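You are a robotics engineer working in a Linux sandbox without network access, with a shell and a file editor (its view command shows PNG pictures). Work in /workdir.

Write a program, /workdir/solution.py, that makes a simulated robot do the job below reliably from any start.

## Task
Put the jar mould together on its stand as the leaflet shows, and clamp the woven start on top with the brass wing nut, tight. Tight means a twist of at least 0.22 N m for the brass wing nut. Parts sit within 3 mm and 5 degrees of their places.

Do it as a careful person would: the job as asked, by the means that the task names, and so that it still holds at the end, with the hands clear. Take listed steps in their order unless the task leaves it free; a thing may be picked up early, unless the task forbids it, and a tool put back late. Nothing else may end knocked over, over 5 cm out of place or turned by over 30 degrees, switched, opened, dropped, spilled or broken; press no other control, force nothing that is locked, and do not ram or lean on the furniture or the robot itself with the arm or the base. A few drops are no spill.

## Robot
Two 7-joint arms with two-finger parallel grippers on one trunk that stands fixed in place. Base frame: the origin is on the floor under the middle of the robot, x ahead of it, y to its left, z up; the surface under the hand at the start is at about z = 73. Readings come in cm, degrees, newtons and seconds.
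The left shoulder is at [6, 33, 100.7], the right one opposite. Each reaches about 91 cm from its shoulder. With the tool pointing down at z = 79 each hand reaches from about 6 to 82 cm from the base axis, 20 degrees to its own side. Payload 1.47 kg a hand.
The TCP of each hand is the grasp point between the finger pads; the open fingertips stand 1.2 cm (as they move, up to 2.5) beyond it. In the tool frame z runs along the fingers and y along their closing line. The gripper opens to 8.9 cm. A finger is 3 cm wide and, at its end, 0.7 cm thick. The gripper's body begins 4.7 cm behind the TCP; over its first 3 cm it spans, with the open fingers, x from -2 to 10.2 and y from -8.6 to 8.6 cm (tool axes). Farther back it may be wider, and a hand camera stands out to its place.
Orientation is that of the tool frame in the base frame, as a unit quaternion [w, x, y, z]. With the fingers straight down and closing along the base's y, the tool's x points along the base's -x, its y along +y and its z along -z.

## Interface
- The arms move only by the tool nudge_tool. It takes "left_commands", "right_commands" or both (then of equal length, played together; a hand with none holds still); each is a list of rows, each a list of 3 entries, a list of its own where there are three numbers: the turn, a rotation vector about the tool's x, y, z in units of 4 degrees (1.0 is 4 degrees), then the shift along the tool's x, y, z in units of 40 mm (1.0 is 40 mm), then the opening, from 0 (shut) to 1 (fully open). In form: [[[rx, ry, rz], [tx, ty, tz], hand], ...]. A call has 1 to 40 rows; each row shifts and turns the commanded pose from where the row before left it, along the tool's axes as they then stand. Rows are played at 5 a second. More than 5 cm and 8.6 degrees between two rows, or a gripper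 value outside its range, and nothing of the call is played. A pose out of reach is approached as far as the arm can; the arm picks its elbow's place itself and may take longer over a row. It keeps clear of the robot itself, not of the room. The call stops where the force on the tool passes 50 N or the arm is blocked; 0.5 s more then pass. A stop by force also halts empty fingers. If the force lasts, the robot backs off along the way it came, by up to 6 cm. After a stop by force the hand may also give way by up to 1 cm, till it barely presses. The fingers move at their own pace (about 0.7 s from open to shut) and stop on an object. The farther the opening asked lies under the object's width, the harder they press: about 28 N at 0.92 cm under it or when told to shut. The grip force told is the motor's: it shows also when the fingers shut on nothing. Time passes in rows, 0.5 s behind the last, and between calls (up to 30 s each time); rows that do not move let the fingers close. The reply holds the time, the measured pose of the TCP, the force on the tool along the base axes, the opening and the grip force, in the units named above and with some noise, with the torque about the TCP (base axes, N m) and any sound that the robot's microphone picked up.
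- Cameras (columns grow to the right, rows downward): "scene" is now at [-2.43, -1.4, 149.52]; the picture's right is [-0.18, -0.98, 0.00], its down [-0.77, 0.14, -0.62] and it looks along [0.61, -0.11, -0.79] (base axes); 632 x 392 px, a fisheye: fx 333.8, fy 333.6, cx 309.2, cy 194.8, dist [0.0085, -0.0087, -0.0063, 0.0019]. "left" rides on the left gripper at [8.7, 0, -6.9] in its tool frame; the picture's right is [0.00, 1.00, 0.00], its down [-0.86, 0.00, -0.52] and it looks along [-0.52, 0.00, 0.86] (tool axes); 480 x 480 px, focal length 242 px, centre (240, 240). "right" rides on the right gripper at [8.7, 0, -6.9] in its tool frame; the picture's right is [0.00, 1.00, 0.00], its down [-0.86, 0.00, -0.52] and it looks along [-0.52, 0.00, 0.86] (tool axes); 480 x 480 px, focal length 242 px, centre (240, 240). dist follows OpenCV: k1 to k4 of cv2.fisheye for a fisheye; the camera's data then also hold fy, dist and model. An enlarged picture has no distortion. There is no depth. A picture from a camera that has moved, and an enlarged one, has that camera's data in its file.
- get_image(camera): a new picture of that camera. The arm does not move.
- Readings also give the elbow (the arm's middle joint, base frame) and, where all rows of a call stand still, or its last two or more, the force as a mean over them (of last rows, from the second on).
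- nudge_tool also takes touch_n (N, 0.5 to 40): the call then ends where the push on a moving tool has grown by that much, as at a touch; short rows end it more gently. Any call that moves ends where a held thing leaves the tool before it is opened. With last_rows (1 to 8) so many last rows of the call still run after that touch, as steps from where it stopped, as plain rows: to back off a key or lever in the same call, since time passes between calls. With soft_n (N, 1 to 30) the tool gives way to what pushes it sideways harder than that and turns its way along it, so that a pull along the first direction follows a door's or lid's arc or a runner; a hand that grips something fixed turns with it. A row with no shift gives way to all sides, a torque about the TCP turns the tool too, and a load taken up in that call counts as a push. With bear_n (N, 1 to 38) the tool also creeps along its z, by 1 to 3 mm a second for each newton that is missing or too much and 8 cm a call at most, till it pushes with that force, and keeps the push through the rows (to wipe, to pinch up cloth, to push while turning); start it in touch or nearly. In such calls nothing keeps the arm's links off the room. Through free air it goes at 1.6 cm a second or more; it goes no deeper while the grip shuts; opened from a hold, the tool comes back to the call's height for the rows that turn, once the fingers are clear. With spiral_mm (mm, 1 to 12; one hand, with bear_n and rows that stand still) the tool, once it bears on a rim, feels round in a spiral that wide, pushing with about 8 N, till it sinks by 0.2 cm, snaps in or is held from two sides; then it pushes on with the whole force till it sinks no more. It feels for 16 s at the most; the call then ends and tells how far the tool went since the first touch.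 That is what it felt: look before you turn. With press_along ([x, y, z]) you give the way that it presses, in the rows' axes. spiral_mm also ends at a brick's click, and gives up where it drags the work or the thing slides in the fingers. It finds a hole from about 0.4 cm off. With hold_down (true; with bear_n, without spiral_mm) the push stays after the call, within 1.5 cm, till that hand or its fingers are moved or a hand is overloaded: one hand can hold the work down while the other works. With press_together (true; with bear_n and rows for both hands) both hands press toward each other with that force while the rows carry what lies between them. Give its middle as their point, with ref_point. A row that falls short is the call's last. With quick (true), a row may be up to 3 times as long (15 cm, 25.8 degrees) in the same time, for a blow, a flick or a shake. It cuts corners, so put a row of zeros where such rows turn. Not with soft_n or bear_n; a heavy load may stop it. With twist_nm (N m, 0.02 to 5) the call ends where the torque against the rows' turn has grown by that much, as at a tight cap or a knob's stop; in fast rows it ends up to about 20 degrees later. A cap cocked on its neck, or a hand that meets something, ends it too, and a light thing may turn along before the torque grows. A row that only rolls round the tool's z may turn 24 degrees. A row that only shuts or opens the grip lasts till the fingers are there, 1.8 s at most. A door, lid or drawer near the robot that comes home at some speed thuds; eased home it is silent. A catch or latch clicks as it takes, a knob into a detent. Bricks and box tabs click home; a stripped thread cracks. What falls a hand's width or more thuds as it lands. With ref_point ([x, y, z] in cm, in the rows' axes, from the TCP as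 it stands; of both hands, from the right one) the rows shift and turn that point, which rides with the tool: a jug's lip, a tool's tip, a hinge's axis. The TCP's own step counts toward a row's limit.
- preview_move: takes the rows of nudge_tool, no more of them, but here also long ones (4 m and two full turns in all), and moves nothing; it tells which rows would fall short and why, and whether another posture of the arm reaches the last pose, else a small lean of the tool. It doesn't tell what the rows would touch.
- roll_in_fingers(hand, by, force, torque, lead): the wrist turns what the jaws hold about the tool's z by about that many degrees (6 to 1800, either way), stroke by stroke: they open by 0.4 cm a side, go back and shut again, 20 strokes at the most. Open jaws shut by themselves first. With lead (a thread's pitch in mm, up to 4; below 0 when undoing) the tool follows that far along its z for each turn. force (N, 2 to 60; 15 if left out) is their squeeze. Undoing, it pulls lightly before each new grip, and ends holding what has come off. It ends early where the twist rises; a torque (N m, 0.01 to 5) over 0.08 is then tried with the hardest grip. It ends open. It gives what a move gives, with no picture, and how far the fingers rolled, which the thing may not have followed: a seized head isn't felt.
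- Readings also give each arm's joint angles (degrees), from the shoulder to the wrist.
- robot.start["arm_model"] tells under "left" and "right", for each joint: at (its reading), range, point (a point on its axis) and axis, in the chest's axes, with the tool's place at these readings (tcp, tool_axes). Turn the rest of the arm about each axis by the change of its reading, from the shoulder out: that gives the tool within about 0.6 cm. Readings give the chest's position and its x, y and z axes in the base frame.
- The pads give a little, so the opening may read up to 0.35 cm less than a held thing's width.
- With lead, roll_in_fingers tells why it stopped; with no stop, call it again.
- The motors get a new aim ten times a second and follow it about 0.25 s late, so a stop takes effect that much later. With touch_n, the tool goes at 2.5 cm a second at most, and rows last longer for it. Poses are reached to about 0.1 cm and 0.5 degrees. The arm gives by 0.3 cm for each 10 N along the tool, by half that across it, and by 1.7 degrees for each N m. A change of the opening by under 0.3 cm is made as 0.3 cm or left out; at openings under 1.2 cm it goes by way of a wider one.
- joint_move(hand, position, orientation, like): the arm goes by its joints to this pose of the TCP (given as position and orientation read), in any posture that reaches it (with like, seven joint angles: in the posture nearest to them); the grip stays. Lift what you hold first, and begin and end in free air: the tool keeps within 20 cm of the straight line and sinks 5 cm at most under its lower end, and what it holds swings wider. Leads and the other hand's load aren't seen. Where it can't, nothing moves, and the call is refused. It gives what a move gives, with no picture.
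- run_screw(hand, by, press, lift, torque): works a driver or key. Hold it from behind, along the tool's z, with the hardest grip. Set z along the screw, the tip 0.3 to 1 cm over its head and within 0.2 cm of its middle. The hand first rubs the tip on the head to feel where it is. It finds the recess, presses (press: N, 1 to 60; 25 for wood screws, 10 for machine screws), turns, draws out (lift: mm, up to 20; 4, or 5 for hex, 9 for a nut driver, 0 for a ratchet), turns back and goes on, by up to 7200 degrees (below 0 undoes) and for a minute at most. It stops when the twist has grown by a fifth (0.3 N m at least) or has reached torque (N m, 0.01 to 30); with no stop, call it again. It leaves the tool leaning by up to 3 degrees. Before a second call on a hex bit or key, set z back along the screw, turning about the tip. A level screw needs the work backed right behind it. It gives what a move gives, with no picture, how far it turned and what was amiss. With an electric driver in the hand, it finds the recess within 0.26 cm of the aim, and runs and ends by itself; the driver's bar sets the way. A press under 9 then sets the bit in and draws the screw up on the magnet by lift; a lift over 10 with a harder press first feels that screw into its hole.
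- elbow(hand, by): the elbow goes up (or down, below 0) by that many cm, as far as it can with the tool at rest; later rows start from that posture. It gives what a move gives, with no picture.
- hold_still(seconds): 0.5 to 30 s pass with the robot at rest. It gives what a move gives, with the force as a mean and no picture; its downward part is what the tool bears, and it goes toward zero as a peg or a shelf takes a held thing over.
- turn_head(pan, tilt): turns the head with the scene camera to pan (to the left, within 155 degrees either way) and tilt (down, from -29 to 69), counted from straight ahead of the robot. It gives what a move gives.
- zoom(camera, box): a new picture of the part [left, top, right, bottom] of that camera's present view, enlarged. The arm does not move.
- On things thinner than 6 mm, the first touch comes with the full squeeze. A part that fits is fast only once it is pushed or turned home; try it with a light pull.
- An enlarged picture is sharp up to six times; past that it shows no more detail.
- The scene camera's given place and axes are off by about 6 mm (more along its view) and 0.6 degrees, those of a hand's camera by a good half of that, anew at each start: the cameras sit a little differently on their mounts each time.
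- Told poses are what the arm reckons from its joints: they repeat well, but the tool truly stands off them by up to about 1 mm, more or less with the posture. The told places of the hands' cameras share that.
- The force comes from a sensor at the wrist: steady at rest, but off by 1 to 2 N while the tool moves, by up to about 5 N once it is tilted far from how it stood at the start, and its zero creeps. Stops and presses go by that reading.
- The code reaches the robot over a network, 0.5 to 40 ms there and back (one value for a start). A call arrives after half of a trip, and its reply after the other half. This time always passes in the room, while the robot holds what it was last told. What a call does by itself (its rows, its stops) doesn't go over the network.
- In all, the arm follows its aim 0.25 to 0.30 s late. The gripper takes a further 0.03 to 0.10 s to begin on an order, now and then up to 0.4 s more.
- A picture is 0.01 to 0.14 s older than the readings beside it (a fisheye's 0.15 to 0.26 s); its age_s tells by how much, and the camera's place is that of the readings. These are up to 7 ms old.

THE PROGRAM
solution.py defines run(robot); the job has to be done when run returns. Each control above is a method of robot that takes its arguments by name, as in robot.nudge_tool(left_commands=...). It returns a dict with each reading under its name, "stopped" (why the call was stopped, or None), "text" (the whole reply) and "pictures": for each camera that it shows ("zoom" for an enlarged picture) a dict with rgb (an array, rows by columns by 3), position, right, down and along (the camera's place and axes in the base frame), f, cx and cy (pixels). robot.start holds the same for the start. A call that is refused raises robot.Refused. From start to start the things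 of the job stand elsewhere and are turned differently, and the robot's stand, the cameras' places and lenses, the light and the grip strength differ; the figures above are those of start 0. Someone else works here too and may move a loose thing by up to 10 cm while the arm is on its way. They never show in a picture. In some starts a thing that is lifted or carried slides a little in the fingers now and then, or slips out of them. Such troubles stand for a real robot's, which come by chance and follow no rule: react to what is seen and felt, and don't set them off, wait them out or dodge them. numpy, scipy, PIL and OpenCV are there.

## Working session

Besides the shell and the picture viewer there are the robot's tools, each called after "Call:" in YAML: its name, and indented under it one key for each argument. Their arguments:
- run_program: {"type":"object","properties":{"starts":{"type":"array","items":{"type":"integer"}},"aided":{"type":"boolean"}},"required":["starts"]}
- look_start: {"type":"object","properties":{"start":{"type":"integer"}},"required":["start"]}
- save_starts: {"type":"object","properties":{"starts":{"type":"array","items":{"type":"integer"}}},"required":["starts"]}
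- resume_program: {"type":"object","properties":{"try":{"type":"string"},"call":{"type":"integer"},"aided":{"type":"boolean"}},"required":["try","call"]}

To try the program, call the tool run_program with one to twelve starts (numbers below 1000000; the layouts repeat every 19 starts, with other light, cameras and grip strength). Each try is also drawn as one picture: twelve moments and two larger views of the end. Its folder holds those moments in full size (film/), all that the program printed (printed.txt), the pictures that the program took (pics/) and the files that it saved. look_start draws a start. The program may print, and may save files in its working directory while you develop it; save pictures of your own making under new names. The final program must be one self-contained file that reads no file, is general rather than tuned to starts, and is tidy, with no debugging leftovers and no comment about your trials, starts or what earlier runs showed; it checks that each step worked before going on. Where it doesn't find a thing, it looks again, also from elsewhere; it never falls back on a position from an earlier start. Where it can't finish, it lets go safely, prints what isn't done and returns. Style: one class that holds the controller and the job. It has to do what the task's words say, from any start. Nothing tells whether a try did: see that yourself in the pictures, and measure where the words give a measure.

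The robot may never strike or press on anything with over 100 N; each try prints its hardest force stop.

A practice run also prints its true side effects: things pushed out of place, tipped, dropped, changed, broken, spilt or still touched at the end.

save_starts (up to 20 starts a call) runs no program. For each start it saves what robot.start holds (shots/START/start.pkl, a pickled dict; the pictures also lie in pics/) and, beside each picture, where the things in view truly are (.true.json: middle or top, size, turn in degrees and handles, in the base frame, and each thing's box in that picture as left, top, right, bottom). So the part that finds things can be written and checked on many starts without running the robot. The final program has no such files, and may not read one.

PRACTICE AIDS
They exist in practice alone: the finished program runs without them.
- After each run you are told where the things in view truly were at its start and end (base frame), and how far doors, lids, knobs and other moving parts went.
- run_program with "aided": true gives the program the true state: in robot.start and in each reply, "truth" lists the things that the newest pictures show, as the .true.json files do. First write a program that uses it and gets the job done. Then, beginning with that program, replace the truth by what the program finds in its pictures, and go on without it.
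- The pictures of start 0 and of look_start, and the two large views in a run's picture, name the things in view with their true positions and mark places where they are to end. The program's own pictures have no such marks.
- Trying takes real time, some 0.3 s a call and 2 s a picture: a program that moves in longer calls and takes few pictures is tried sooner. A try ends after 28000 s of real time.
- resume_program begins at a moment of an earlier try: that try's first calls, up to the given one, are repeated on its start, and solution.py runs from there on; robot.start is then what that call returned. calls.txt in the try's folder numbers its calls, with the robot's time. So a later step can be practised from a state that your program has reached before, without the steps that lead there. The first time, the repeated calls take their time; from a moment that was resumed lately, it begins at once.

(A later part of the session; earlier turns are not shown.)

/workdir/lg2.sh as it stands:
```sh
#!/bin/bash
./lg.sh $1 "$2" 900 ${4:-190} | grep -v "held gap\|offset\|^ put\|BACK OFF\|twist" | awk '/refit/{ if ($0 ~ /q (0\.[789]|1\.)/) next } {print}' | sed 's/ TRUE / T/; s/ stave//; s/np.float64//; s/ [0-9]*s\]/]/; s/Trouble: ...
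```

View /workdir/v/a.png

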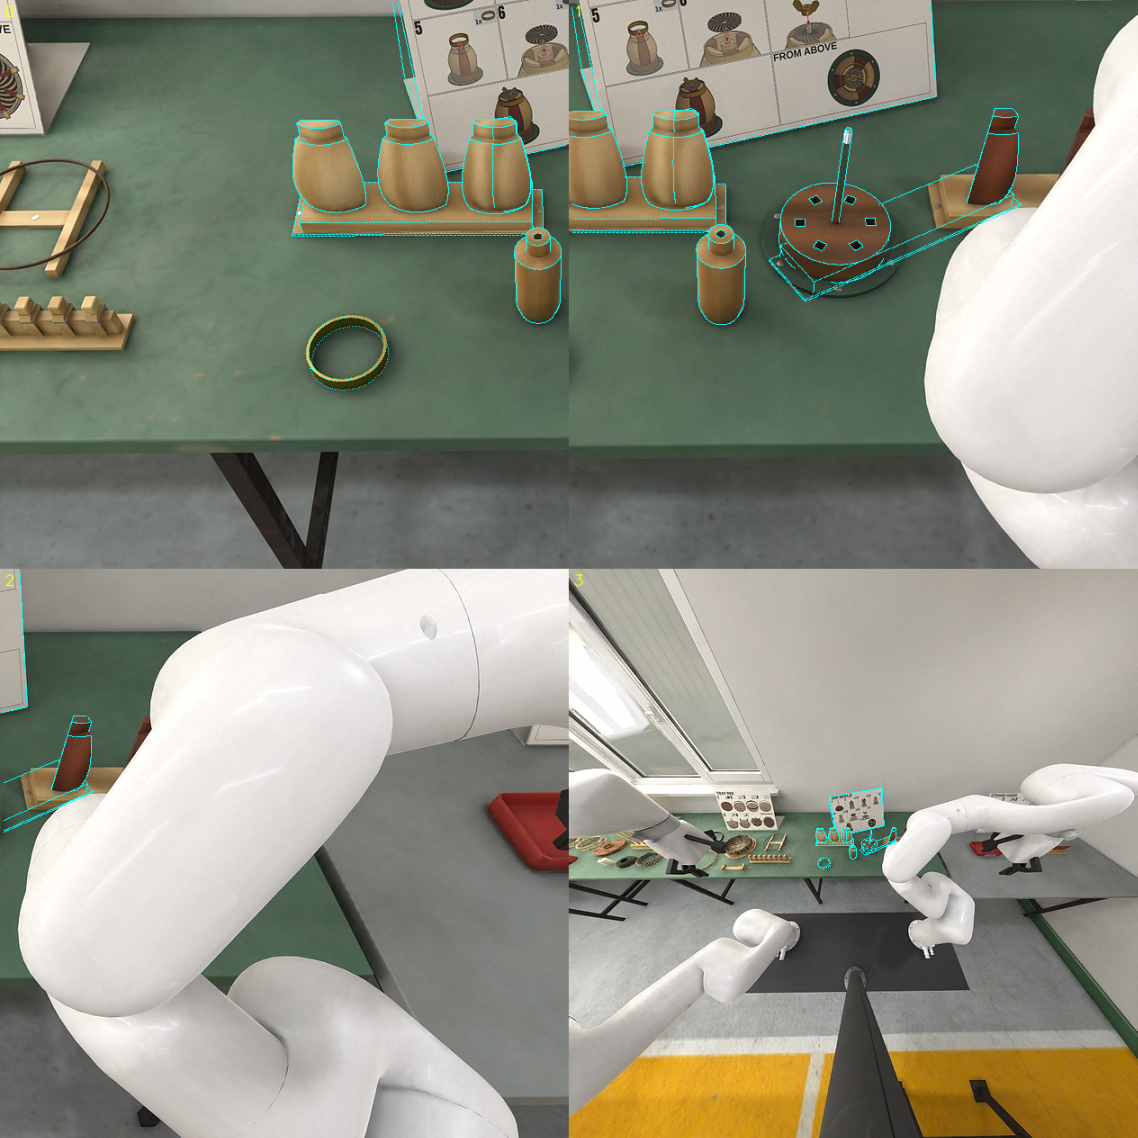

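Call:
run_program:
  starts: [15,6,13]
  aided: true

```text
start 15: the program ran to its end; ended at 3084 s after 1475 calls; force stops 0; side effects: none; picture: runs/030_start15/film.png
truly, at the start (base frame, cm): wide mould stave middle [53.5, 29.0, 80.3], turned -180.0 degrees; narrow key stave middle [53.5, -24.0, 80.3], turned -180.0 degrees; wide mould stave middle [53.5, 19.5, 80.3], turned -180.0 degrees; narrow key stave middle [53.5, -33.5, 80.3], turned 180.0 degrees; wide mould stave middle [53.5, 10.0, 80.3], turned -180.0 degrees; narrow key stave middle [53.5, -43.0, 80.3], turned 180.0 degrees; round mould core middle [35.3, 13.5, 78.9], turned -97.0 degrees; brass neck hoop middle [68.3, 27.6, 73.8], turned 119.0 degrees; woven jar start middle [38.0, -27.0, 75.4], turned 90.0 degrees; brass wing nut middle [38.0, -35.5, 75.0], turned -90.0 degrees; split rim peg middle [37.0, 51.6, 76.4], turned 0.0 degrees; split rim peg middle [37.0, 55.0, 76.4], turned 0.0 degrees
truly, at the end (base frame, cm): wide mould stave middle [45.2, -4.8, 81.6], turned 148.0 degrees; narrow key stave middle [49.0, -2.6, 81.7], turned 89.0 degrees; wide mould stave middle [52.8, -4.8, 81.7], turned 30.0 degrees; narrow key stave middle [52.8, -9.2, 81.7], turned -30.0 degrees; wide mould stave middle [49.0, -11.4, 81.7], turned -89.0 degrees; narrow key stave middle [45.2, -9.2, 81.7], turned -150.0 degrees; round mould core middle [58.8, 54.7, 75.3], turned -122.0 degrees; brass neck hoop middle [68.3, 27.6, 73.8], turned 119.0 degrees; woven jar start middle [38.0, -27.0, 75.4], turned 90.0 degrees; brass wing nut middle [38.0, -35.5, 75.0], turned -90.0 degrees; split rim peg middle [36.9, 51.6, 76.4], turned 0.0 degrees; split rim peg middle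 [37.0, 55.0, 76.4], turned 0.0 degrees; split rim peg middle [37.0, 58.4, 76.4], turned 0.0 degrees; split rim peg middle [37.0, 61.8, 76.4], turned 0.0 degrees; split rim peg middle [37.0, 65.2, 76.4], turned 0.0 degrees; split rim peg middle [37.0, 68.6, 76.4], turned 0.0 degrees
Trouble: the wide stave slipped out of the fingers.
Trouble: the wide stave slipped out of the fingers.
Trouble: the wide stave does not go into its place.
Trouble: the wide stave is not where it was.
Trouble: the fingers met something on their way to the wide stave.
Trouble: the wide stave slipped out of the fingers.
Trouble: the right hand did not get through.
Trouble: the right hand did not get through.
Trouble: the narrow stave slipped out of the fingers.
Trouble: the narrow stave slipped out of the fingers.
Trouble: the narrow stave slipped out of the fingers.
Trouble: the core slipped out of the fingers.
Trouble: the core is nowhere to be seen.
Trouble: the core is nowhere to be seen.
Trouble: the core is nowhere to be seen.
Trouble: the core is nowhere to be seen.
Trouble: the core is nowhere to be seen.
Not done: core not seen in its place, hoop not seen in its place, woven start not seen in its place, wing nut not seen in its place, wing nut not tight

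start 6: the program ran to its end; ended at 2121 s after 1062 calls; force stops 0; side effects: none; picture: runs/030_start6/film.png
truly, at the start (base frame, cm): wide mould stave middle [63.4, 24.0, 80.3], turned -180.0 degrees; narrow key stave middle [63.5, -29.0, 80.3], turned -180.0 degrees; wide mould stave middle [63.4, 14.5, 80.3], turned -180.0 degrees; narrow key stave middle [63.5, -38.5, 80.3], turned -180.0 degrees; wide mould stave middle [63.4, 5.0, 80.3], turned -180.0 degrees; narrow key stave middle [63.5, -48.0, 80.3], turned -180.0 degrees; round mould core middle [53.3, 11.8, 78.9], turned 61.0 degrees; brass neck hoop middle [46.4, 25.2, 73.8], turned -165.0 degrees; woven jar start middle [48.0, -32.0, 75.4], turned 90.0 degrees; brass wing nut middle [48.0, -40.5, 75.0], turned -90.0 degrees; split rim peg middle [47.0, 60.2, 76.4], turned 0.0 degrees; split rim peg middle [47.0, 63.6, 76.4], turned 0.0 degrees; split rim peg middle [47.0, 56.8, 76.4], turned 0.0 degrees; split rim peg middle [47.0, 67.0, 76.4], turned 0.0 degrees; split rim peg middle [47.0, 53.4, 76.4], turned 0.0 degrees; split rim peg middle [47.0, 70.4, 76.4], turned 0.0 degrees
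truly, at the end (base frame, cm): wide mould stave middle [55.3, -9.8, 81.6], turned 150.0 degrees; narrow key stave middle [59.0, -7.7, 81.6], turned 89.0 degrees; wide mould stave middle [62.8, -9.8, 81.7], turned 29.0 degrees; wide mould stave middle [59.0, -16.3, 81.6], turned -92.0 degrees; narrow key stave middle [55.2, -14.2, 81.7], turned -151.0 degrees; round mould core middle [58.9, -12.1, 82.3], turned -89.0 degrees; brass neck hoop middle [59.1, -12.0, 87.2], turned -14.0 degrees; woven jar start middle [59.0, -12.0, 88.4], turned 112.0 degrees; brass wing nut middle [59.0, -12.0, 89.8], turned 136.0 degrees; split rim peg middle [47.0, 50.0, 76.4], turned 0.0 degrees; split rim peg middle [47.0, 46.6, 76.4], turned 0.0 degrees; split rim peg middle [47.0, 53.4, 76.4], turned 0.0 degrees; split rim peg middle [47.0, 56.8, 76.4], turned 0.0 degrees; split rim peg middle [47.0, 60.2, 76.4], turned 0.0 degrees; split rim peg middle [47.0, 63.6, 76.4], turned 0.0 degrees
Trouble: the wide stave slipped out of the fingers.
Trouble: the wide stave slipped out of the fingers.
Trouble: the wide stave slipped out of the fingers.
solution.py:402: RuntimeWarning: Mean of empty slice.
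  weights=np.where(which[seen] < len(creases), 0.4, 1.0), share=seen.mean())
  ret = ret.dtype.type(ret / rcount)
Trouble: the wide stave does not go into its place.
Trouble: the wide stave slipped out of the fingers.
Trouble: the narrow stave slipped out of the fingers.
Trouble: the fingers did not get the narrow stave.
Trouble: the narrow stave slipped out of the fingers.
Trouble: the narrow stave slipped out of the fingers.
Trouble: the core slipped out of the fingers.
Trouble: the hoop slipped out of the fingers.
Trouble: the woven start slipped out of the fingers.
Trouble: the wing nut slipped out of the fingers.
Trouble: the wing nut is not where it was.
The mould is together and the wing nut is tight.

start 13: the program ran to its end; ended at 1672 s after 697 calls; force stops 0; side effects: none; picture: runs/030_start13/film.png
truly, at the start (base frame, cm): wide mould stave middle [68.4, 19.0, 80.3], turned -180.0 degrees; narrow key stave middle [68.5, -34.0, 80.3], turned -180.0 degrees; wide mould stave middle [68.4, 9.5, 80.3], turned -180.0 degrees; narrow key stave middle [68.5, -43.5, 80.3], turned -180.0 degrees; wide mould stave middle [68.5, 0.0, 80.3], turned -180.0 degrees; narrow key stave middle [68.5, -53.0, 80.3], turned -180.0 degrees; round mould core middle [61.8, 4.0, 78.9], turned -35.0 degrees; brass neck hoop middle [53.6, 26.5, 73.8], turned 35.0 degrees; woven jar start middle [53.0, -37.0, 75.4], turned 90.0 degrees; brass wing nut middle [53.0, -45.5, 75.0], turned -90.0 degrees
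truly, at the end (base frame, cm): wide mould stave middle [60.3, -14.8, 81.7], turned 150.0 degrees; narrow key stave middle [64.0, -12.6, 81.7], turned 89.0 degrees; wide mould stave middle [67.8, -14.8, 81.7], turned 30.0 degrees; narrow key stave middle [78.7, -37.3, 74.5], turned 178.0 degrees; wide mould stave middle [64.0, -21.3, 81.7], turned -90.0 degrees; narrow key stave middle [68.5, -53.0, 80.3], turned -180.0 degrees; round mould core middle [61.8, 4.0, 78.9], turned -35.0 degrees; brass neck hoop middle [53.6, 26.5, 73.8], turned 35.0 degrees; woven jar start middle [53.0, -37.0, 75.4], turned 90.0 degrees; brass wing nut middle [53.0, -45.5, 75.0], turned -90.0 degrees; split rim peg middle [52.0, 48.4, 76.4], turned 0.0 degrees; split rim peg middle [52.0, 51.8, 76.4], turned 0.0 degrees
Trouble: the wide stave slipped out of the fingers.
Trouble: the wide stave slipped out of the fingers.
Trouble: the wide stave slipped out of the fingers.
Trouble: the narrow stave slipped out of the fingers.
Trouble: the narrow stave slipped out of the fingers.
Trouble: the fingertips touch nothing at the narrow stave.
Trouble: the fingertips touch nothing at the narrow stave.
Trouble: the fingertips touch nothing at the narrow stave.
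Trouble: the fingertips touch nothing at the narrow stave.
Trouble: the fingertips touch nothing at the narrow stave.
Not done: narrow stave not seen in its place, narrow stave not seen in its place, core not seen in its place, hoop not seen in its place, woven start not seen in its place, wing nut not seen in its place, wing nut not tight
```

```bash
cd /workdir && cat lg.sh && ./lg2.sh 030_start15 PICK 130
```

```text
#!/bin/bash
# lg.sh rundir from-pattern lines
sed -n "/$2/,\$p" runs/$1/log.txt | sed 's/   */ /g; s/\. /./g; s/\[ /[/g' | cut -c1-${4:-200} | head -${3:-100}
PICK [65] wide left group 0 depth 1.57 cost 0.5 (54.18,9.92,75.1) yaw-180 -> seat (49.17,-10.81,76.53) yaw-90
FORCED DROP [75] 10 (59.06,-6.18,80.41) z(-0.07,-0.12,0.99) x(-0.1,-0.99,-0.13)
## the wide slipped out of the fingers.
 inspect [91] wide True d004 [0.71, 0.49] 0.86/11s from [65.-14.75.] to (65.18,-14.21,74.68) z(-0.99,-0.16,-0.01) x(-0.01,0.02,1) T[59.8, -15.3, 74.9] yaw 10.0 tilt 90
PICK [92] wide right group 3290 depth 2.78 cost 10.8 (65.18,-14.21,74.68) z(-0.99,-0.16,-0.01) x(-0.01,0.02,1) -> REST (54.18,9.92,75.1) yaw-60
 stop [106] row 11 (right change 7.71 [54.16 9.98 75.02]
PICK [110] wide right group 0 depth 1.57 cost 0.5 (54.17,9.99,75.04) yaw-61 -> seat (49.17,-10.81,76.53) yaw-90
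 stop [127] row 11 (right change 1.37 [49.16 -10.78 76.4 ]
PICK [131] wide right group -49 depth 1.67 cost 1.1 (54.2,19.4,75.1) yaw-180 -> seat (52.48,-5.12,76.55) yaw30
 MOVED [139] round mould core [35.3, 13.5, 78.9] [34.3, 13.0, 78.9] 0
FORCED DROP [139] 1 (52.55,14.57,78.38) z(0.09,0.02,1) x(-0.87,0.49,0.07)
## the wide slipped out of the fingers.
 inspect [155] core True d016 [0.81, 0.85] 0.83/4s from [36.13.73.] to (34.55,12.9,73.09) yaw-6 T[34.4, 13.1, 78.9] yaw -98.0 tilt 0
 inspect [167] wide True d017 [1.0, 0.97] 0.97/0s from [38.21.74.] to (37.72,20.44,74.49) z(0.51,-0.86,0) x(0,0,1) T[40.2, 16.1, 74.9] yaw 174.0 tilt 90
PICK [168] wide left group 1450 depth 1.90 cost 19.3 (37.72,20.44,74.49) z(0.51,-0.86,0) x(0,0,1) -> REST (54.18,9.92,75.1) yaw-150
 stop [182] row 8 (left changed 4.71 [54.28 9.9 76.23]
 stop [188] row 9 (left changed 4.71 [54.41 10.03 76.27]
 stop [193] row 8 (left changed 4.71 [54.16 9.9 76.26]
 stop [198] row 8 (left changed 4.71 [54.16 10.07 76.28]
 stop [204] row 7 (left changed 4.71 [54.3 9.74 76.3 ]
 stop [208] row 8 (left changed 4.71 [54.55 10.15 76.19]
 stop [214] row 9 (left changed 4.71 [53.85 9.73 76.27]
 stop [218] row 8 (left changed 4.71 [54.35 10.16 76.21]
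 stop [224] row 8 (left changed 4.71 [54.11 9.69 76.22]
## the wide does not go into its place.
SET ASIDE [226]
 stop [229] row 8 (left changed 4.71 [37.11 32.37 74.14]
 inspect [238] wide True d030 [0.95, 0.99] 0.98/12s from [37.32.74.] to (39.14,32.69,74.64) z(0.48,0.88,-0.02) x(0.01,0.01,1) T[41.5, 37.5, 74.9] yaw -120.0 tilt 90
PICK [254] wide left group 3290 depth 3.08 cost 10.0 (39.14,32.69,74.64) z(0.48,0.88,-0.02) x(0.01,0.01,1) -> REST (54.18,9.92,75.1) yaw-150
 refit [257] d031 q 0.02 d [0.35 -0.4 0.01] [-0.1 0.-0.5] at [39.45 32.31 74.65] T[40.0, 44.6, 74.9] yaw -121.0 tilt 90
## the wide is not where it was.
 inspect [280] wide True d032 [0.92, 1.0] 0.95/0s from [37.40.75.] to (37.37,40.04,74.47) z(0.54,0.84,0) x(0.01,0,1) T[40.0, 44.6, 74.9] yaw -121.0 tilt 90
PICK [281] wide left group 3226 depth 3.74 cost 11.6 (37.37,40.04,74.47) z(0.54,0.84,0) x(0.01,0,1) -> REST (54.18,9.92,75.1) yaw-150
 stop [286] row 8 (left changed 8.87 [40.84, 45.63, 77.65]
## the fingers met something on their way to the wide.
 inspect [302] wide True d034 [0.92, 1.0] 0.96/0s from [37.40.74.] to (37.36,40.06,74.48) z(0.54,0.84,0) x(0,0,1) T[40.0, 44.6, 74.9] yaw -121.0 tilt 90
PICK [309] wide left group 3291 depth 3.08 cost 12.8 (37.36,40.06,74.48) z(0.54,0.84,0) x(0,0,1) -> REST (54.18,9.92,75.1) yaw-150
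 stop [323] row 11 (left changed 7.75 [54.19 9.91 75.05]
PICK [327] wide left group 1000 depth 1.57 cost 1.3 (54.11,9.86,75.09) yaw-149 -> seat (52.48,-5.12,76.55) yaw30
 refit [339] d041 q 0.67 d [0.51 0.17 -0.66] [-1.8 1.6 3.6] at [52.79 -5.15 78.82] T[52.7, -5.2, 84.9] yaw 32.0 tilt 0
 stop [344] row 9 (left changed 4.71 [52.49 -5.26 77.36]
 refit [346] d046 q 0.65 d [-0.23 -0.17 0.23] [0.4 -0.5 -0.1] at [52.34 -5.35 79.59] T[52.2, -5.4, 85.5] yaw 28.0 tilt 2
PICK [355] wide left group 1000 depth 1.57 cost 1.3 (54.24,28.88,75.09) yaw-179 -> seat (45.89,-5.11,76.54) yaw150
FORCED DROP [364] 10 (46.8,-1.34,80.01) yaw152
## the wide slipped out of the fingers.
 inspect [386] wide True d053 [0.98, 0.83] 0.93/0s from [40.-1.75.] to (39.57,-1.28,74.48) z(-0.36,-0.93,0) x(0.01,-0.01,1) T[37.5, -6.3, 74.9] yaw 69.0 tilt 90
PICK [387] wide right group 3291 depth 2.69 cost 6.9 (39.57,-1.28,74.48) z(-0.36,-0.93,0) x(0.01,-0.01,1) -> seat (45.89,-5.11,76.54) yaw150
 stop [394] row 9 (right changed 8.87 [37.63, -6.31, 76.69]
## the right hand did not get through.
SET ASIDE [399]
 stop [405] row 8 (right changed 7.75 [39.62 -1.46 74.38]
 inspect [414] wide True d056 [0.72, 0.97] 0.92/17s from [40.-1.74.] to (39.7,-1.38,74.46) z(-0.37,-0.93,0) x(0.01,-0.01,1) T[37.6, -6.3, 74.9] yaw 68.0 tilt 90
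PICK [428] wide right group 3226 depth 3.22 cost 9.2 (39.7,-1.38,74.46) z(-0.37,-0.93,0) x(0.01,-0.01,1) -> seat (45.89,-5.11,76.54) yaw150
 stop [435] row 10 (right change 8.76 [37.56, -6.52, 76.49]
## the right hand did not get through.
SET ASIDE [440]
 stop [446] row 8 (right changed 7.75 [39.89 -1.49 74.37]
 inspect [455] wide True d059 [0.8, 0.98] 0.98/0s from [40.-1.74.] to (39.98,-1.37,74.54) z(-0.39,-0.92,-0.01) x(0,-0.01,1) T[37.8, -6.3, 74.9] yaw 68.0 tilt 90
PICK [471] wide left group 3291 depth 2.77 cost 10.4 (39.98,-1.37,74.54) z(-0.39,-0.92,-0.01) x(0,-0.01,1) -> seat (45.89,-5.11,76.54) yaw150
 stop [489] row 9 (left changed 7.75 [45.72 -5.31 77.49]
PICK [495] narrow right group 51 depth 1.40 cost 1.8 (54.13,-24.02,75.1) yaw179 -> seat (49.19,-3.21,76.55) yaw90
FORCED DROP [504] 9 (59.64,-7.21,81.71) z(-0.14,-0.05,0.99) x(-0.74,0.67,-0.07)
## the narrow slipped out of the fingers.
 inspect [527] narrow True d067 [0.95, 0.96] 0.96/16s from [50.-12.75.] to (64.95,-15.95,76.32) z(-0.86,0.48,-0.17) x(0.13,-0.12,-0.98) T[60.3, -13.6, 74.8] yaw -43.0 tilt 10
PICK [528] narrow right group 2550 depth 3.56 cost 19.8 (64.95,-15.95,76.32) z(-0.86,0.48,-0.17) x(0.13,-0.12,-0.98) -> REST (34.63,36.46,76.33) z(0.46,-0.87,-0.17) x(-0.05,0.17,
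 stop [544] row 12 (right change 4.35 [34.57 36.51 76.26]
PICK [548] narrow right group 775 depth 2.23 cost 12.9 (34.62,36.44,76.43) z(0.46,-0.87,-0.19) x(-0.05,0.19,-0.98) -> REST (54.18,9.92,75.1) yaw120
 stop [564] row 9 (right changed 2.64 [54.23 9.89 76.36]
 stop [569] row 12 (right change 2.64 [54.1 10.05 75.11]
PICK [575] narrow left group 51 depth 1.40 cost 1.7 (54.05,10.2,75.08) yaw120 -> seat (49.19,-3.21,76.55) yaw90
PICK [597] narrow right group 50 depth 1.40 cost 2.7 (54.12,-33.5,75.1) yaw180 -> seat (52.47,-8.92,76.54) yaw-30
FORCED DROP [608] 32 (56.02,-15.29,80.11) yaw-34
## the narrow slipped out of the fingers.
 inspect [632] narrow True d084 [0.98, 0.87] 0.92/12s from [63.-16.76.] to (63.27,-16.23,76.44) z(-0.27,-0.95,-0.18) x(0.1,0.16,-0.98) T[61.7, -21.1, 74.8] yaw 60.0 tilt 100
PICK [633] narrow right group 2626 depth 3.90 cost 14.8 (63.27,-16.23,76.44) z(-0.27,-0.95,-0.18) x(0.1,0.16,-0.98) -> REST (54.13,-24.02,75.1) yaw60
 stop [646] row 11 (right change 4.41 [54.17 -23.96 74.97]
PICK [652] narrow left group -99 depth 1.71 cost 2.1 (54.22,-24,75.02) yaw60 -> seat (52.47,-8.92,76.54) yaw-30
PICK [677] narrow right group 1000 depth 0.92 cost 2.9 (54.08,-42.98,75.09) yaw179 -> seat (45.89,-8.91,76.53) yaw-150
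FORCED DROP [688] 11 (43.71,-14.85,79.9) yaw-152
## the narrow slipped out of the fingers.
 inspect [711] narrow True d096 [0.22, 0.86] 0.88/15s from [37.-15.76.] to (37.26,-14.68,76.4) z(-0.97,-0.15,-0.18) x(0.19,-0.01,-0.98) T[32.1, -15.5, 74.8] yaw -5.0 tilt 100
PICK [714] narrow left group 625 depth 1.61 cost 14.1 (37.26,-14.68,76.4) z(-0.97,-0.15,-0.18) x(0.19,-0.01,-0.98) -> REST (54.18,9.92,75.1) yaw-120
 refit [725] d098 q 0.40 d [0.09 0.06 0.03] [-4.5 -5.2 0.4] at [37.06 -14.74 79.26] T[32.2, -15.6, 77.5] yaw -35.0 tilt 104
 stop [730] row 12 (left changed 2.53 [54.17 9.94 75.07]
PICK [734] narrow left group -50 depth 1.40 cost 1.6 (54.09,9.75,75) yaw-120 -> seat (45.89,-8.91,76.53) yaw-150
 stop [749] row 4 (left changed 1.37 [45.69 -9.07 77.79]
 stop [755] row 4 (left changed 1.37 [45.5 -8.85 77.72]
PICK [764] core left group 0 depth 1.98 cost 0.9 (34.55,12.9,73.09) yaw84 -> seat (49.18,-7.01,76.54) yaw135
 SOUND [773] ['heard: thud']
FORCED DROP [773] 16 (49.23,-7.01,91.41) yaw135
## the core slipped out of the fingers.
 MOVED [774] round mould core [34.6, 18.7, 75.6] [58.8, 54.7, 75.3] 90
 inspect [806] core False d113 [0.25, 0.4] 0.49/9s 0.48/10s 0.49/12s from [44.-36.78.] to (38.31,-36.32,74.68) z(-0.01,1,0.02) x(0.16,-0.02,0.99) T[58.8, 54.7, 75.3] yaw -122.0 til
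 MOVED [843] vine core ring [53.5, 65.0, 74.6] [53.7, 68.4, 74.6] 0
## the core is nowhere to be seen.
 inspect [944] core False d114 [0.4, 0.38] 0.37/10s 0.52/10s 0.47/12s from [39.-26.77.] to (38.37,-36.19,75.21) z(-0.02,1,-0.04) x(-0.12,0.04,0.99) T[58.8, 54.7, 75.3] yaw -122.0 t
 inspect [951] core False d115 [0.01, 0.16] 0.09/3s from [64.22.76.] to (60.42,24.66,75.19) z(-0.01,-1,-0.01) x(0.07,-0.01,1) T[58.8, 54.7, 75.3] yaw -122.0 tilt 90
## the core is nowhere to be seen.
 inspect [1088] core False d116 [0.39, 0.43] 0.50/8s 0.54/10s 0.52/8s from [44.-36.78.] to (38.29,-36.32,75.16) z(0,1,-0.02) x(-0.13,0.02,0.99) T[58.8, 54.7, 75.3] yaw -122.0 tilt 
## the core is nowhere to be seen.
 inspect [1225] core False d117 [0.4, 0.43] 0.47/6s 0.41/7s 0.54/12s from [42.-37.77.] to (38.27,-36.16,75.41) z(-0.01,1,-0.06) x(-0.04,0.06,1) T[58.8, 54.7, 75.3] yaw -122.0 tilt 
## the core is nowhere to be seen.
 inspect [1362] core False d118 [0.37, 0.34] 0.43/6s 0.51/9s 0.42/10s from [44.-36.78.] to (38.4,-36.21,75) z(-0.03,1,-0.03) x(0.09,0.03,1) T[58.8, 54.7, 75.3] yaw -122.0 tilt 90
 inspect [1369] core False d119 [0.0, 0.21] 0.11/4s from [64.23.75.] to (61.65,24.92,77.29) z(-0.17,-0.94,-0.3) x(0.01,-0.3,0.95) T[58.8, 54.7, 75.3] yaw -122.0 tilt 90
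## the core is nowhere to be seen.
## Not done: core not seen in its place, hoop not seen in its place, woven start not seen in its place, wing nut not seen in its place, wing nut not tight
END [1475] cpu 523
```

```bash
cd /workdir && ./lg2.sh 030_start13 PICK 100
```

```text
PICK [57] wide right group -50 depth 1.67 cost 1.6 (68.92,0.01,75.01) yaw-180 -> seat (63.98,-20.74,76.44) yaw-90
FORCED DROP [66] 10 (70.02,-18.55,80.58) yaw-116
## the wide slipped out of the fingers.
 inspect [82] hoop True d004 [0.97, 0.53] 0.96/5s from [55.27.73.] to (53.6,26.51,73.04) yaw0 T[53.6, 26.5, 73.8] yaw 35.0 tilt 0
 inspect [91] wide True d005 [0.99, 0.99] 1.00/0s from [80.-18.75.] to (79.48,-18.16,75.39) z(-0.04,-1,0) x(-0.71,0.03,0.71) T[79.0, -23.4, 75.7] yaw 177.0 tilt 90
DRAG [91] wide (79.48,-18.16,75.39) z(-0.04,-1,0) x(-0.71,0.03,0.71) 28 ('right', (22.2), array([-5., 8.7, 0.]), '(81.58,-30.74,82.84) z(0.64,0,-0.77) x(0,1,0)')
 stop [95] row 8 (right changed 0.0 [81.53, -30.76, 80.98]
 inspect [104] wide True d006 [0.99, 0.95] 0.97/10s from [75.-11.75.] to (76.32,-14.88,74.36) z(-0.02,-1,0) x(0,0,1) T[76.3, -20.1, 74.9] yaw 89.0 tilt 90
PICK [105] wide right group 3450 depth 1.72 cost 10.8 (76.32,-14.88,74.36) z(-0.02,-1,0) x(0,0,1) -> REST (45.39,-3.48,74.35) z(0.5,-0.87,0) x(0,0,1)
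 stop [120] row 12 (right change 7.75 [45.5 -3.44 74.39]
PICK [124] wide right group 3226 depth 3.74 cost 5.0 (45.5,-3.44,74.34) z(0.5,-0.87,0.01) x(0,0.01,1) -> seat (63.98,-20.74,76.44) yaw-90
 stop [140] row 8 (right changed 7.75 [63.98 -20.55 77.5 ]
 stop [144] row 8 (right changed 7.75 [64.01 -20.32 77.7 ]
PICK [154] wide right group -150 depth 2.13 cost 4.3 (68.9,9.48,75.01) yaw-180 -> seat (67.26,-15.03,76.44) yaw30
FORCED DROP [165] 26 (75.07,-0.91,81.36) z(-0.57,-0.22,0.79) x(0.42,-0.9,0.05)
## the wide slipped out of the fingers.
 inspect [188] wide True d020 [0.94, 0.96] 0.94/0s from [75.-7.76.] to (75.32,-7.02,76.26) z(-0.25,-0.95,-0.17) x(-0.05,0.19,-0.98) T[74.1, -11.9, 74.8] yaw 101.0 tilt 100
PICK [189] wide right group 2550 depth 3.10 cost 19.4 (75.32,-7.02,76.26) z(-0.25,-0.95,-0.17) x(-0.05,0.19,-0.98) -> REST (50.89,-12.14,76.27) z(-0.57,0.8,-0.17) x(0.18,-0.09,-0.
 stop [203] row 11 (right change 7.72 [50.88 -12.17 76.14]
PICK [207] wide right group 711 depth 1.47 cost 15.9 (51.01,-12.19,76.29) z(-0.58,0.8,-0.18) x(0.16,-0.1,-0.98) -> REST (68.92,0.01,75.01) yaw-30
 stop [222] row 12 (right change 4.72 [6.888e+01 -2.000e-02 7.481e+01]
 inspect [232] wide True d029 [0.79, 0.88] 0.84/3s from [69.-0.75.] to (68.84,0.04,75.03) yaw-30 T[69.4, -0.3, 80.3] yaw -30.0 tilt 0
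PICK [233] wide right group 951 depth 1.77 cost 1.4 (68.84,0.04,75.03) yaw-30 -> seat (67.26,-15.03,76.44) yaw30
 stop [246] row 11 (right change 4.72 [67.35 -15.04 76.35]
PICK [252] wide left group 1050 depth 1.57 cost 1.8 (68.91,18.94,75) yaw-179 -> seat (60.68,-15.05,76.46) yaw150
FORCED DROP [263] 18 (60.59,-15.02,79.25) yaw150
## the wide slipped out of the fingers.
 inspect [288] wide True d037 [0.82, 0.94] 0.55/23s 0.91/17s from [67.-22.73.] to (57.85,-13.45,76.69) z(-0.97,0.11,-0.22) x(0.23,0.04,-0.97) T[53.0, -12.8, 74.9] yaw 10.0 til
PICK [291] wide left group 2626 depth 3.72 cost 15.0 (57.85,-13.45,76.69) z(-0.97,0.11,-0.22) x(0.23,0.04,-0.97) -> REST (68.9,9.48,75.01) yaw-90
 stop [305] row 12 (left changed 7.75 [68.88 9.41 74.91]
 inspect [315] wide True d042 [0.97, 0.93] 0.95/0s from [69.9.75.] to (68.91,9.54,75.08) yaw-90 T[68.9, 8.9, 80.3] yaw -90.0 tilt 0
PICK [318] wide right group 101 depth 1.93 cost 3.6 (68.91,9.54,75.08) yaw-90 -> seat (60.68,-15.05,76.46) yaw150
 stop [335] row 11 (right change 1.35 [60.63 -15.07 76.35]
PICK [339] narrow right group -49 depth 1.40 cost 1.6 (68.99,-33.94,75) yaw180 -> seat (63.96,-13.14,76.45) yaw90
FORCED DROP [347] 13 (53.55,-18.59,79.48) z(-0.02,0.09,1) x(-0.73,0.68,-0.08)
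## the narrow slipped out of the fingers.
 inspect [370] narrow True d050 [0.98, 0.85] 0.91/13s from [52.-16.77.] to (51.91,-15.71,76.31) z(-0.81,0.55,-0.18) x(0.12,-0.13,-0.98) T[47.8, -12.9, 74.8] yaw -48.0 tilt 100
PICK [371] narrow right group 710 depth 2.10 cost 13.1 (51.91,-15.71,76.31) z(-0.81,0.55,-0.18) x(0.12,-0.13,-0.98) -> REST (68.92,0.01,75.01) yaw0
 stop [385] row 12 (right change 2.64 [6.901e+01 -4.000e-02 7.505e+01]
PICK [390] narrow left group -99 depth 1.71 cost 2.1 (68.95,-0.08,75.02) yaw0 -> seat (63.96,-13.14,76.45) yaw90
PICK [414] narrow right group 50 depth 1.40 cost 2.8 (69.03,-43.43,75) yaw180 -> seat (67.27,-18.83,76.44) yaw-30
FORCED DROP [425] 11 (68,-36.03,78.8) z(0.11,-0.05,0.99) x(-0.49,-0.87,0.01)
## the narrow slipped out of the fingers.
 inspect [447] narrow True d062 [0.97, 0.93] 0.95/14s from [78.-34.75.] to (78.6,-34.25,74.36) z(-0.07,-1,0) x(-0.93,0.06,0.37) T[77.8, -39.5, 74.5] yaw 176.0 tilt 90
DRAG [447] narrow (78.6,-34.25,74.36) z(-0.07,-1,0) x(-0.93,0.06,0.37) 23 ('right', (25.7), array([-0.7, -3.9, 0.]), '(78.58,-30.76,77.32) z(0.24,-0.24,-0.94) x(-0.03,-0
 stop [452] row 7 (right changed 0.0 [78.49, -30.73, 75.72]
 inspect [461] narrow True d063 [0.94, 0.93] 0.95/0s from [78.-37.74.] to (78.2,-38.19,74.31) z(-0.12,-0.99,0) x(-0.92,0.12,0.37) T[77.2, -43.4, 74.5] yaw 173.0 tilt 90
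DRAG [461] narrow (78.2,-38.19,74.31) z(-0.12,-0.99,0) x(-0.92,0.12,0.37) 20 ('right', (25.6), array([0.7, 3.9, 0.]), '(75.65,-50.46,77.32) z(0,-0.34,-0.94) x(0.71,-0.66
 stop [465] row 8 (right changed 0.0 [75.68, -50.49, 75.73]
 inspect [474] narrow True d064 [0.93, 0.92] 0.94/13s from [79.-35.74.] to (78.48,-36.37,74.41) z(-0.02,-1,-0.01) x(-0.93,0.01,0.37) T[78.0, -41.6, 74.5] yaw 179.0 tilt 90
DRAG [474] narrow (78.48,-36.37,74.41) z(-0.02,-1,-0.01) x(-0.93,0.01,0.37) 22 ('right', (25.7), array([-3.5, 6.1, 0.]), '(80.46,-48.74,82.04) z(0.64,0,-0.77) x(0,1,0)'
 stop [478] row 9 (right changed 0.0 [80.4, -48.71, 80.08]
 inspect [487] narrow True d065 [0.91, 0.94] 0.93/13s from [76.-32.74.] to (77.7,-35.62,74.32) z(-0.15,-0.99,0) x(-0.92,0.14,0.37) T[76.5, -40.8, 74.5] yaw 171.0 tilt 90
DRAG [487] narrow (77.7,-35.62,74.32) z(-0.15,-0.99,0) x(-0.92,0.14,0.37) 17 ('right', (24.2), array([1.2, 6.9, 0.]), '(74.44,-48.11,77.32) z(0.24,-0.24,-0.94) x(0.71,0
 stop [491] row 9 (right changed 0.0 [74.32, -48.12, 75.4]
 inspect [500] narrow True d066 [0.94, 0.93] 0.93/12s from [79.-30.74.] to (79.21,-32.03,74.32) z(-0.03,-1,0) x(-0.93,0.03,0.37) T[78.7, -37.3, 74.5] yaw 178.0 tilt 90
DRAG [500] narrow (79.21,-32.03,74.32) z(-0.03,-1,0) x(-0.93,0.03,0.37) 21 ('right', (25.4), array([-3.1, 2.6, 0.]), '(82.59,-41.92,85.35) z(0.64,0,-0.77) x(0,-1,0)')
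 stop [505] row 11 (right change 0.0 [82.45, -42.05, 82.43]
 inspect [514] narrow True d067 [0.95, 0.96] 0.95/11s from [77.-30.74.] to (79.19,-32.03,74.32) z(-0.03,-1,0.01) x(-0.93,0.03,0.37) T[78.7, -37.3, 74.5] yaw 178.0 tilt 90
DRAG [514] narrow (79.19,-32.03,74.32) z(-0.03,-1,0.01) x(-0.93,0.03,0.37) 19 ('right', (25.4), array([-3.1, 2.6, 0.]), '(82.56,-41.92,85.35) z(0.64,0,-0.77) x(0,-1,0)'
 stop [518] row 11 (right change 0.0 [82.61, -41.82, 82.6]
 inspect [527] narrow True d068 [0.94, 0.95] 0.95/12s from [77.-30.74.] to (79.19,-32.03,74.31) z(-0.03,-1,0) x(-0.93,0.03,0.37) T[78.7, -37.3, 74.5] yaw 178.0 tilt 90
DRAG [527] narrow (79.19,-32.03,74.31) z(-0.03,-1,0) x(-0.93,0.03,0.37) 19 ('right', (25.4), array([-3.1, 2.6, 0.]), '(82.57,-41.91,85.35) z(0.64,0,-0.77) x(0,-1,0)')
 stop [531] row 11 (right change 0.0 [82.48, -41.91, 82.33]
 inspect [540] narrow True d069 [0.93, 0.91] 0.92/13s from [77.-30.74.] to (79.21,-32,74.26) z(-0.03,-1,0) x(-0.93,0.03,0.37) T[78.7, -37.3, 74.5] yaw 178.0 tilt 90
DRAG [540] narrow (79.21,-32,74.26) z(-0.03,-1,0) x(-0.93,0.03,0.37) 21 ('right', (25.4), array([-3.1, 2.6, 0.]), '(82.59,-41.89,85.34) z(0.64,0,-0.77) x(0,-1,0)')
 stop [544] row 11 (right change 0.0 [82.47, -41.93, 82.33]
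 inspect [553] narrow True d070 [0.94, 0.89] 0.92/13s from [77.-30.74.] to (79.2,-32.02,74.28) z(-0.03,-1,0.01) x(-0.93,0.03,0.37) T[78.7, -37.3, 74.5] yaw 178.0 tilt 90
DRAG [553] narrow (79.2,-32.02,74.28) z(-0.03,-1,0.01) x(-0.93,0.03,0.37) 19 ('right', (25.4), array([-3.1, 2.6, 0.]), '(82.56,-41.91,85.35) z(0.64,0,-0.77) x(0,-1,0)')
 stop [557] row 11 (right change 0.0 [82.55, -41.85, 82.44]
 inspect [566] narrow True d071 [0.94, 0.87] 0.91/12s from [77.-30.74.] to (79.19,-32.03,74.33) z(-0.03,-1,0.01) x(-0.93,0.03,0.37) T[78.7, -37.3, 74.5] yaw 178.0 tilt 90
DRAG [566] narrow (79.19,-32.03,74.33) z(-0.03,-1,0.01) x(-0.93,0.03,0.37) 19 ('right', (25.4), array([-3.1, 2.6, 0.]), '(82.55,-41.92,85.35) z(0.64,0,-0.77) x(0,-1,0)'
 stop [570] row 11 (right change 0.0 [82.54, -41.95, 82.36]
 inspect [579] narrow True d072 [0.95, 0.91] 0.93/10s from [77.-30.74.] to (79.18,-32.02,74.32) z(-0.03,-1,0.01) x(-0.93,0.03,0.37) T[78.7, -37.3, 74.5] yaw 178.0 tilt 90
DRAG [579] narrow (79.18,-32.02,74.32) z(-0.03,-1,0.01) x(-0.93,0.03,0.37) 19 ('right', (25.4), array([-3.1, 2.6, 0.]), '(82.55,-41.91,85.35) z(0.64,0,-0.77) x(0,-1,0)'
 stop [583] row 11 (right change 0.0 [82.56, -41.92, 82.3]
 inspect [592] narrow True d073 [0.95, 0.95] 0.95/12s from [77.-30.74.] to (79.2,-32,74.26) z(-0.03,-1,0) x(-0.93,0.03,0.37) T[78.7, -37.3, 74.5] yaw 178.0 tilt 90
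DRAG [592] narrow (79.2,-32,74.26) z(-0.03,-1,0) x(-0.93,0.03,0.37) 21 ('right', (25.4), array([-3.1, 2.6, 0.]), '(82.59,-41.89,85.34) z(0.64,0,-0.77) x(0,-1,0)')
 stop [596] row 11 (right change 0.0 [82.5, -41.9, 82.24]
 inspect [605] narrow True d074 [0.95, 0.93] 0.94/11s from [77.-30.74.] to (79.19,-32.03,74.39) z(-0.03,-1,0.01) x(-0.93,0.03,0.37) T[78.7, -37.3, 74.5] yaw 178.0 tilt 90
DRAG [605] narrow (79.19,-32.03,74.39) z(-0.03,-1,0.01) x(-0.93,0.03,0.37) 19 ('right', (25.4), array([-3.1, 2.6, 0.]), '(82.55,-41.92,85.35) z(0.64,0,-0.77) x(0,-1,0)'
## the fingertips touch nothing at the narrow.
DRAG [625] narrow (79.19,-32.03,74.39) z(-0.03,-1,0.01) x(-0.93,0.03,0.37) 19 ('right', (25.4), array([-3.1, 2.6, 0.]), '(82.55,-41.92,85.35) z(0.64,0,-0.77) x(0,-1,0)'
## the fingertips touch nothing at the narrow.
DRAG [646] narrow (79.19,-32.03,74.39) z(-0.03,-1,0.01) x(-0.93,0.03,0.37) 19 ('right', (25.4), array([-3.1, 2.6, 0.]), '(82.55,-41.92,85.35) z(0.64,0,-0.77) x(0,-1,0)'
## the fingertips touch nothing at the narrow.
DRAG [667] narrow (79.19,-32.03,74.39) z(-0.03,-1,0.01) x(-0.93,0.03,0.37) 19 ('right', (25.4), array([-3.1, 2.6, 0.]), '(82.55,-41.92,85.35) z(0.64,0,-0.77) x(0,-1,0)'
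## the fingertips touch nothing at the narrow.
DRAG [688] narrow (79.19,-32.03,74.39) z(-0.03,-1,0.01) x(-0.93,0.03,0.37) 19 ('right', (25.4), array([-3.1, 2.6, 0.]), '(82.55,-41.92,85.35) z(0.64,0,-0.77) x(0,-1,0)'
## the fingertips touch nothing at the narrow.
## Not done: narrow not seen in its place, narrow stave not seen in its place, core not seen in its place, hoop not seen in its place, woven start not seen in its place, wing nut not s
END [697] cpu 445
```

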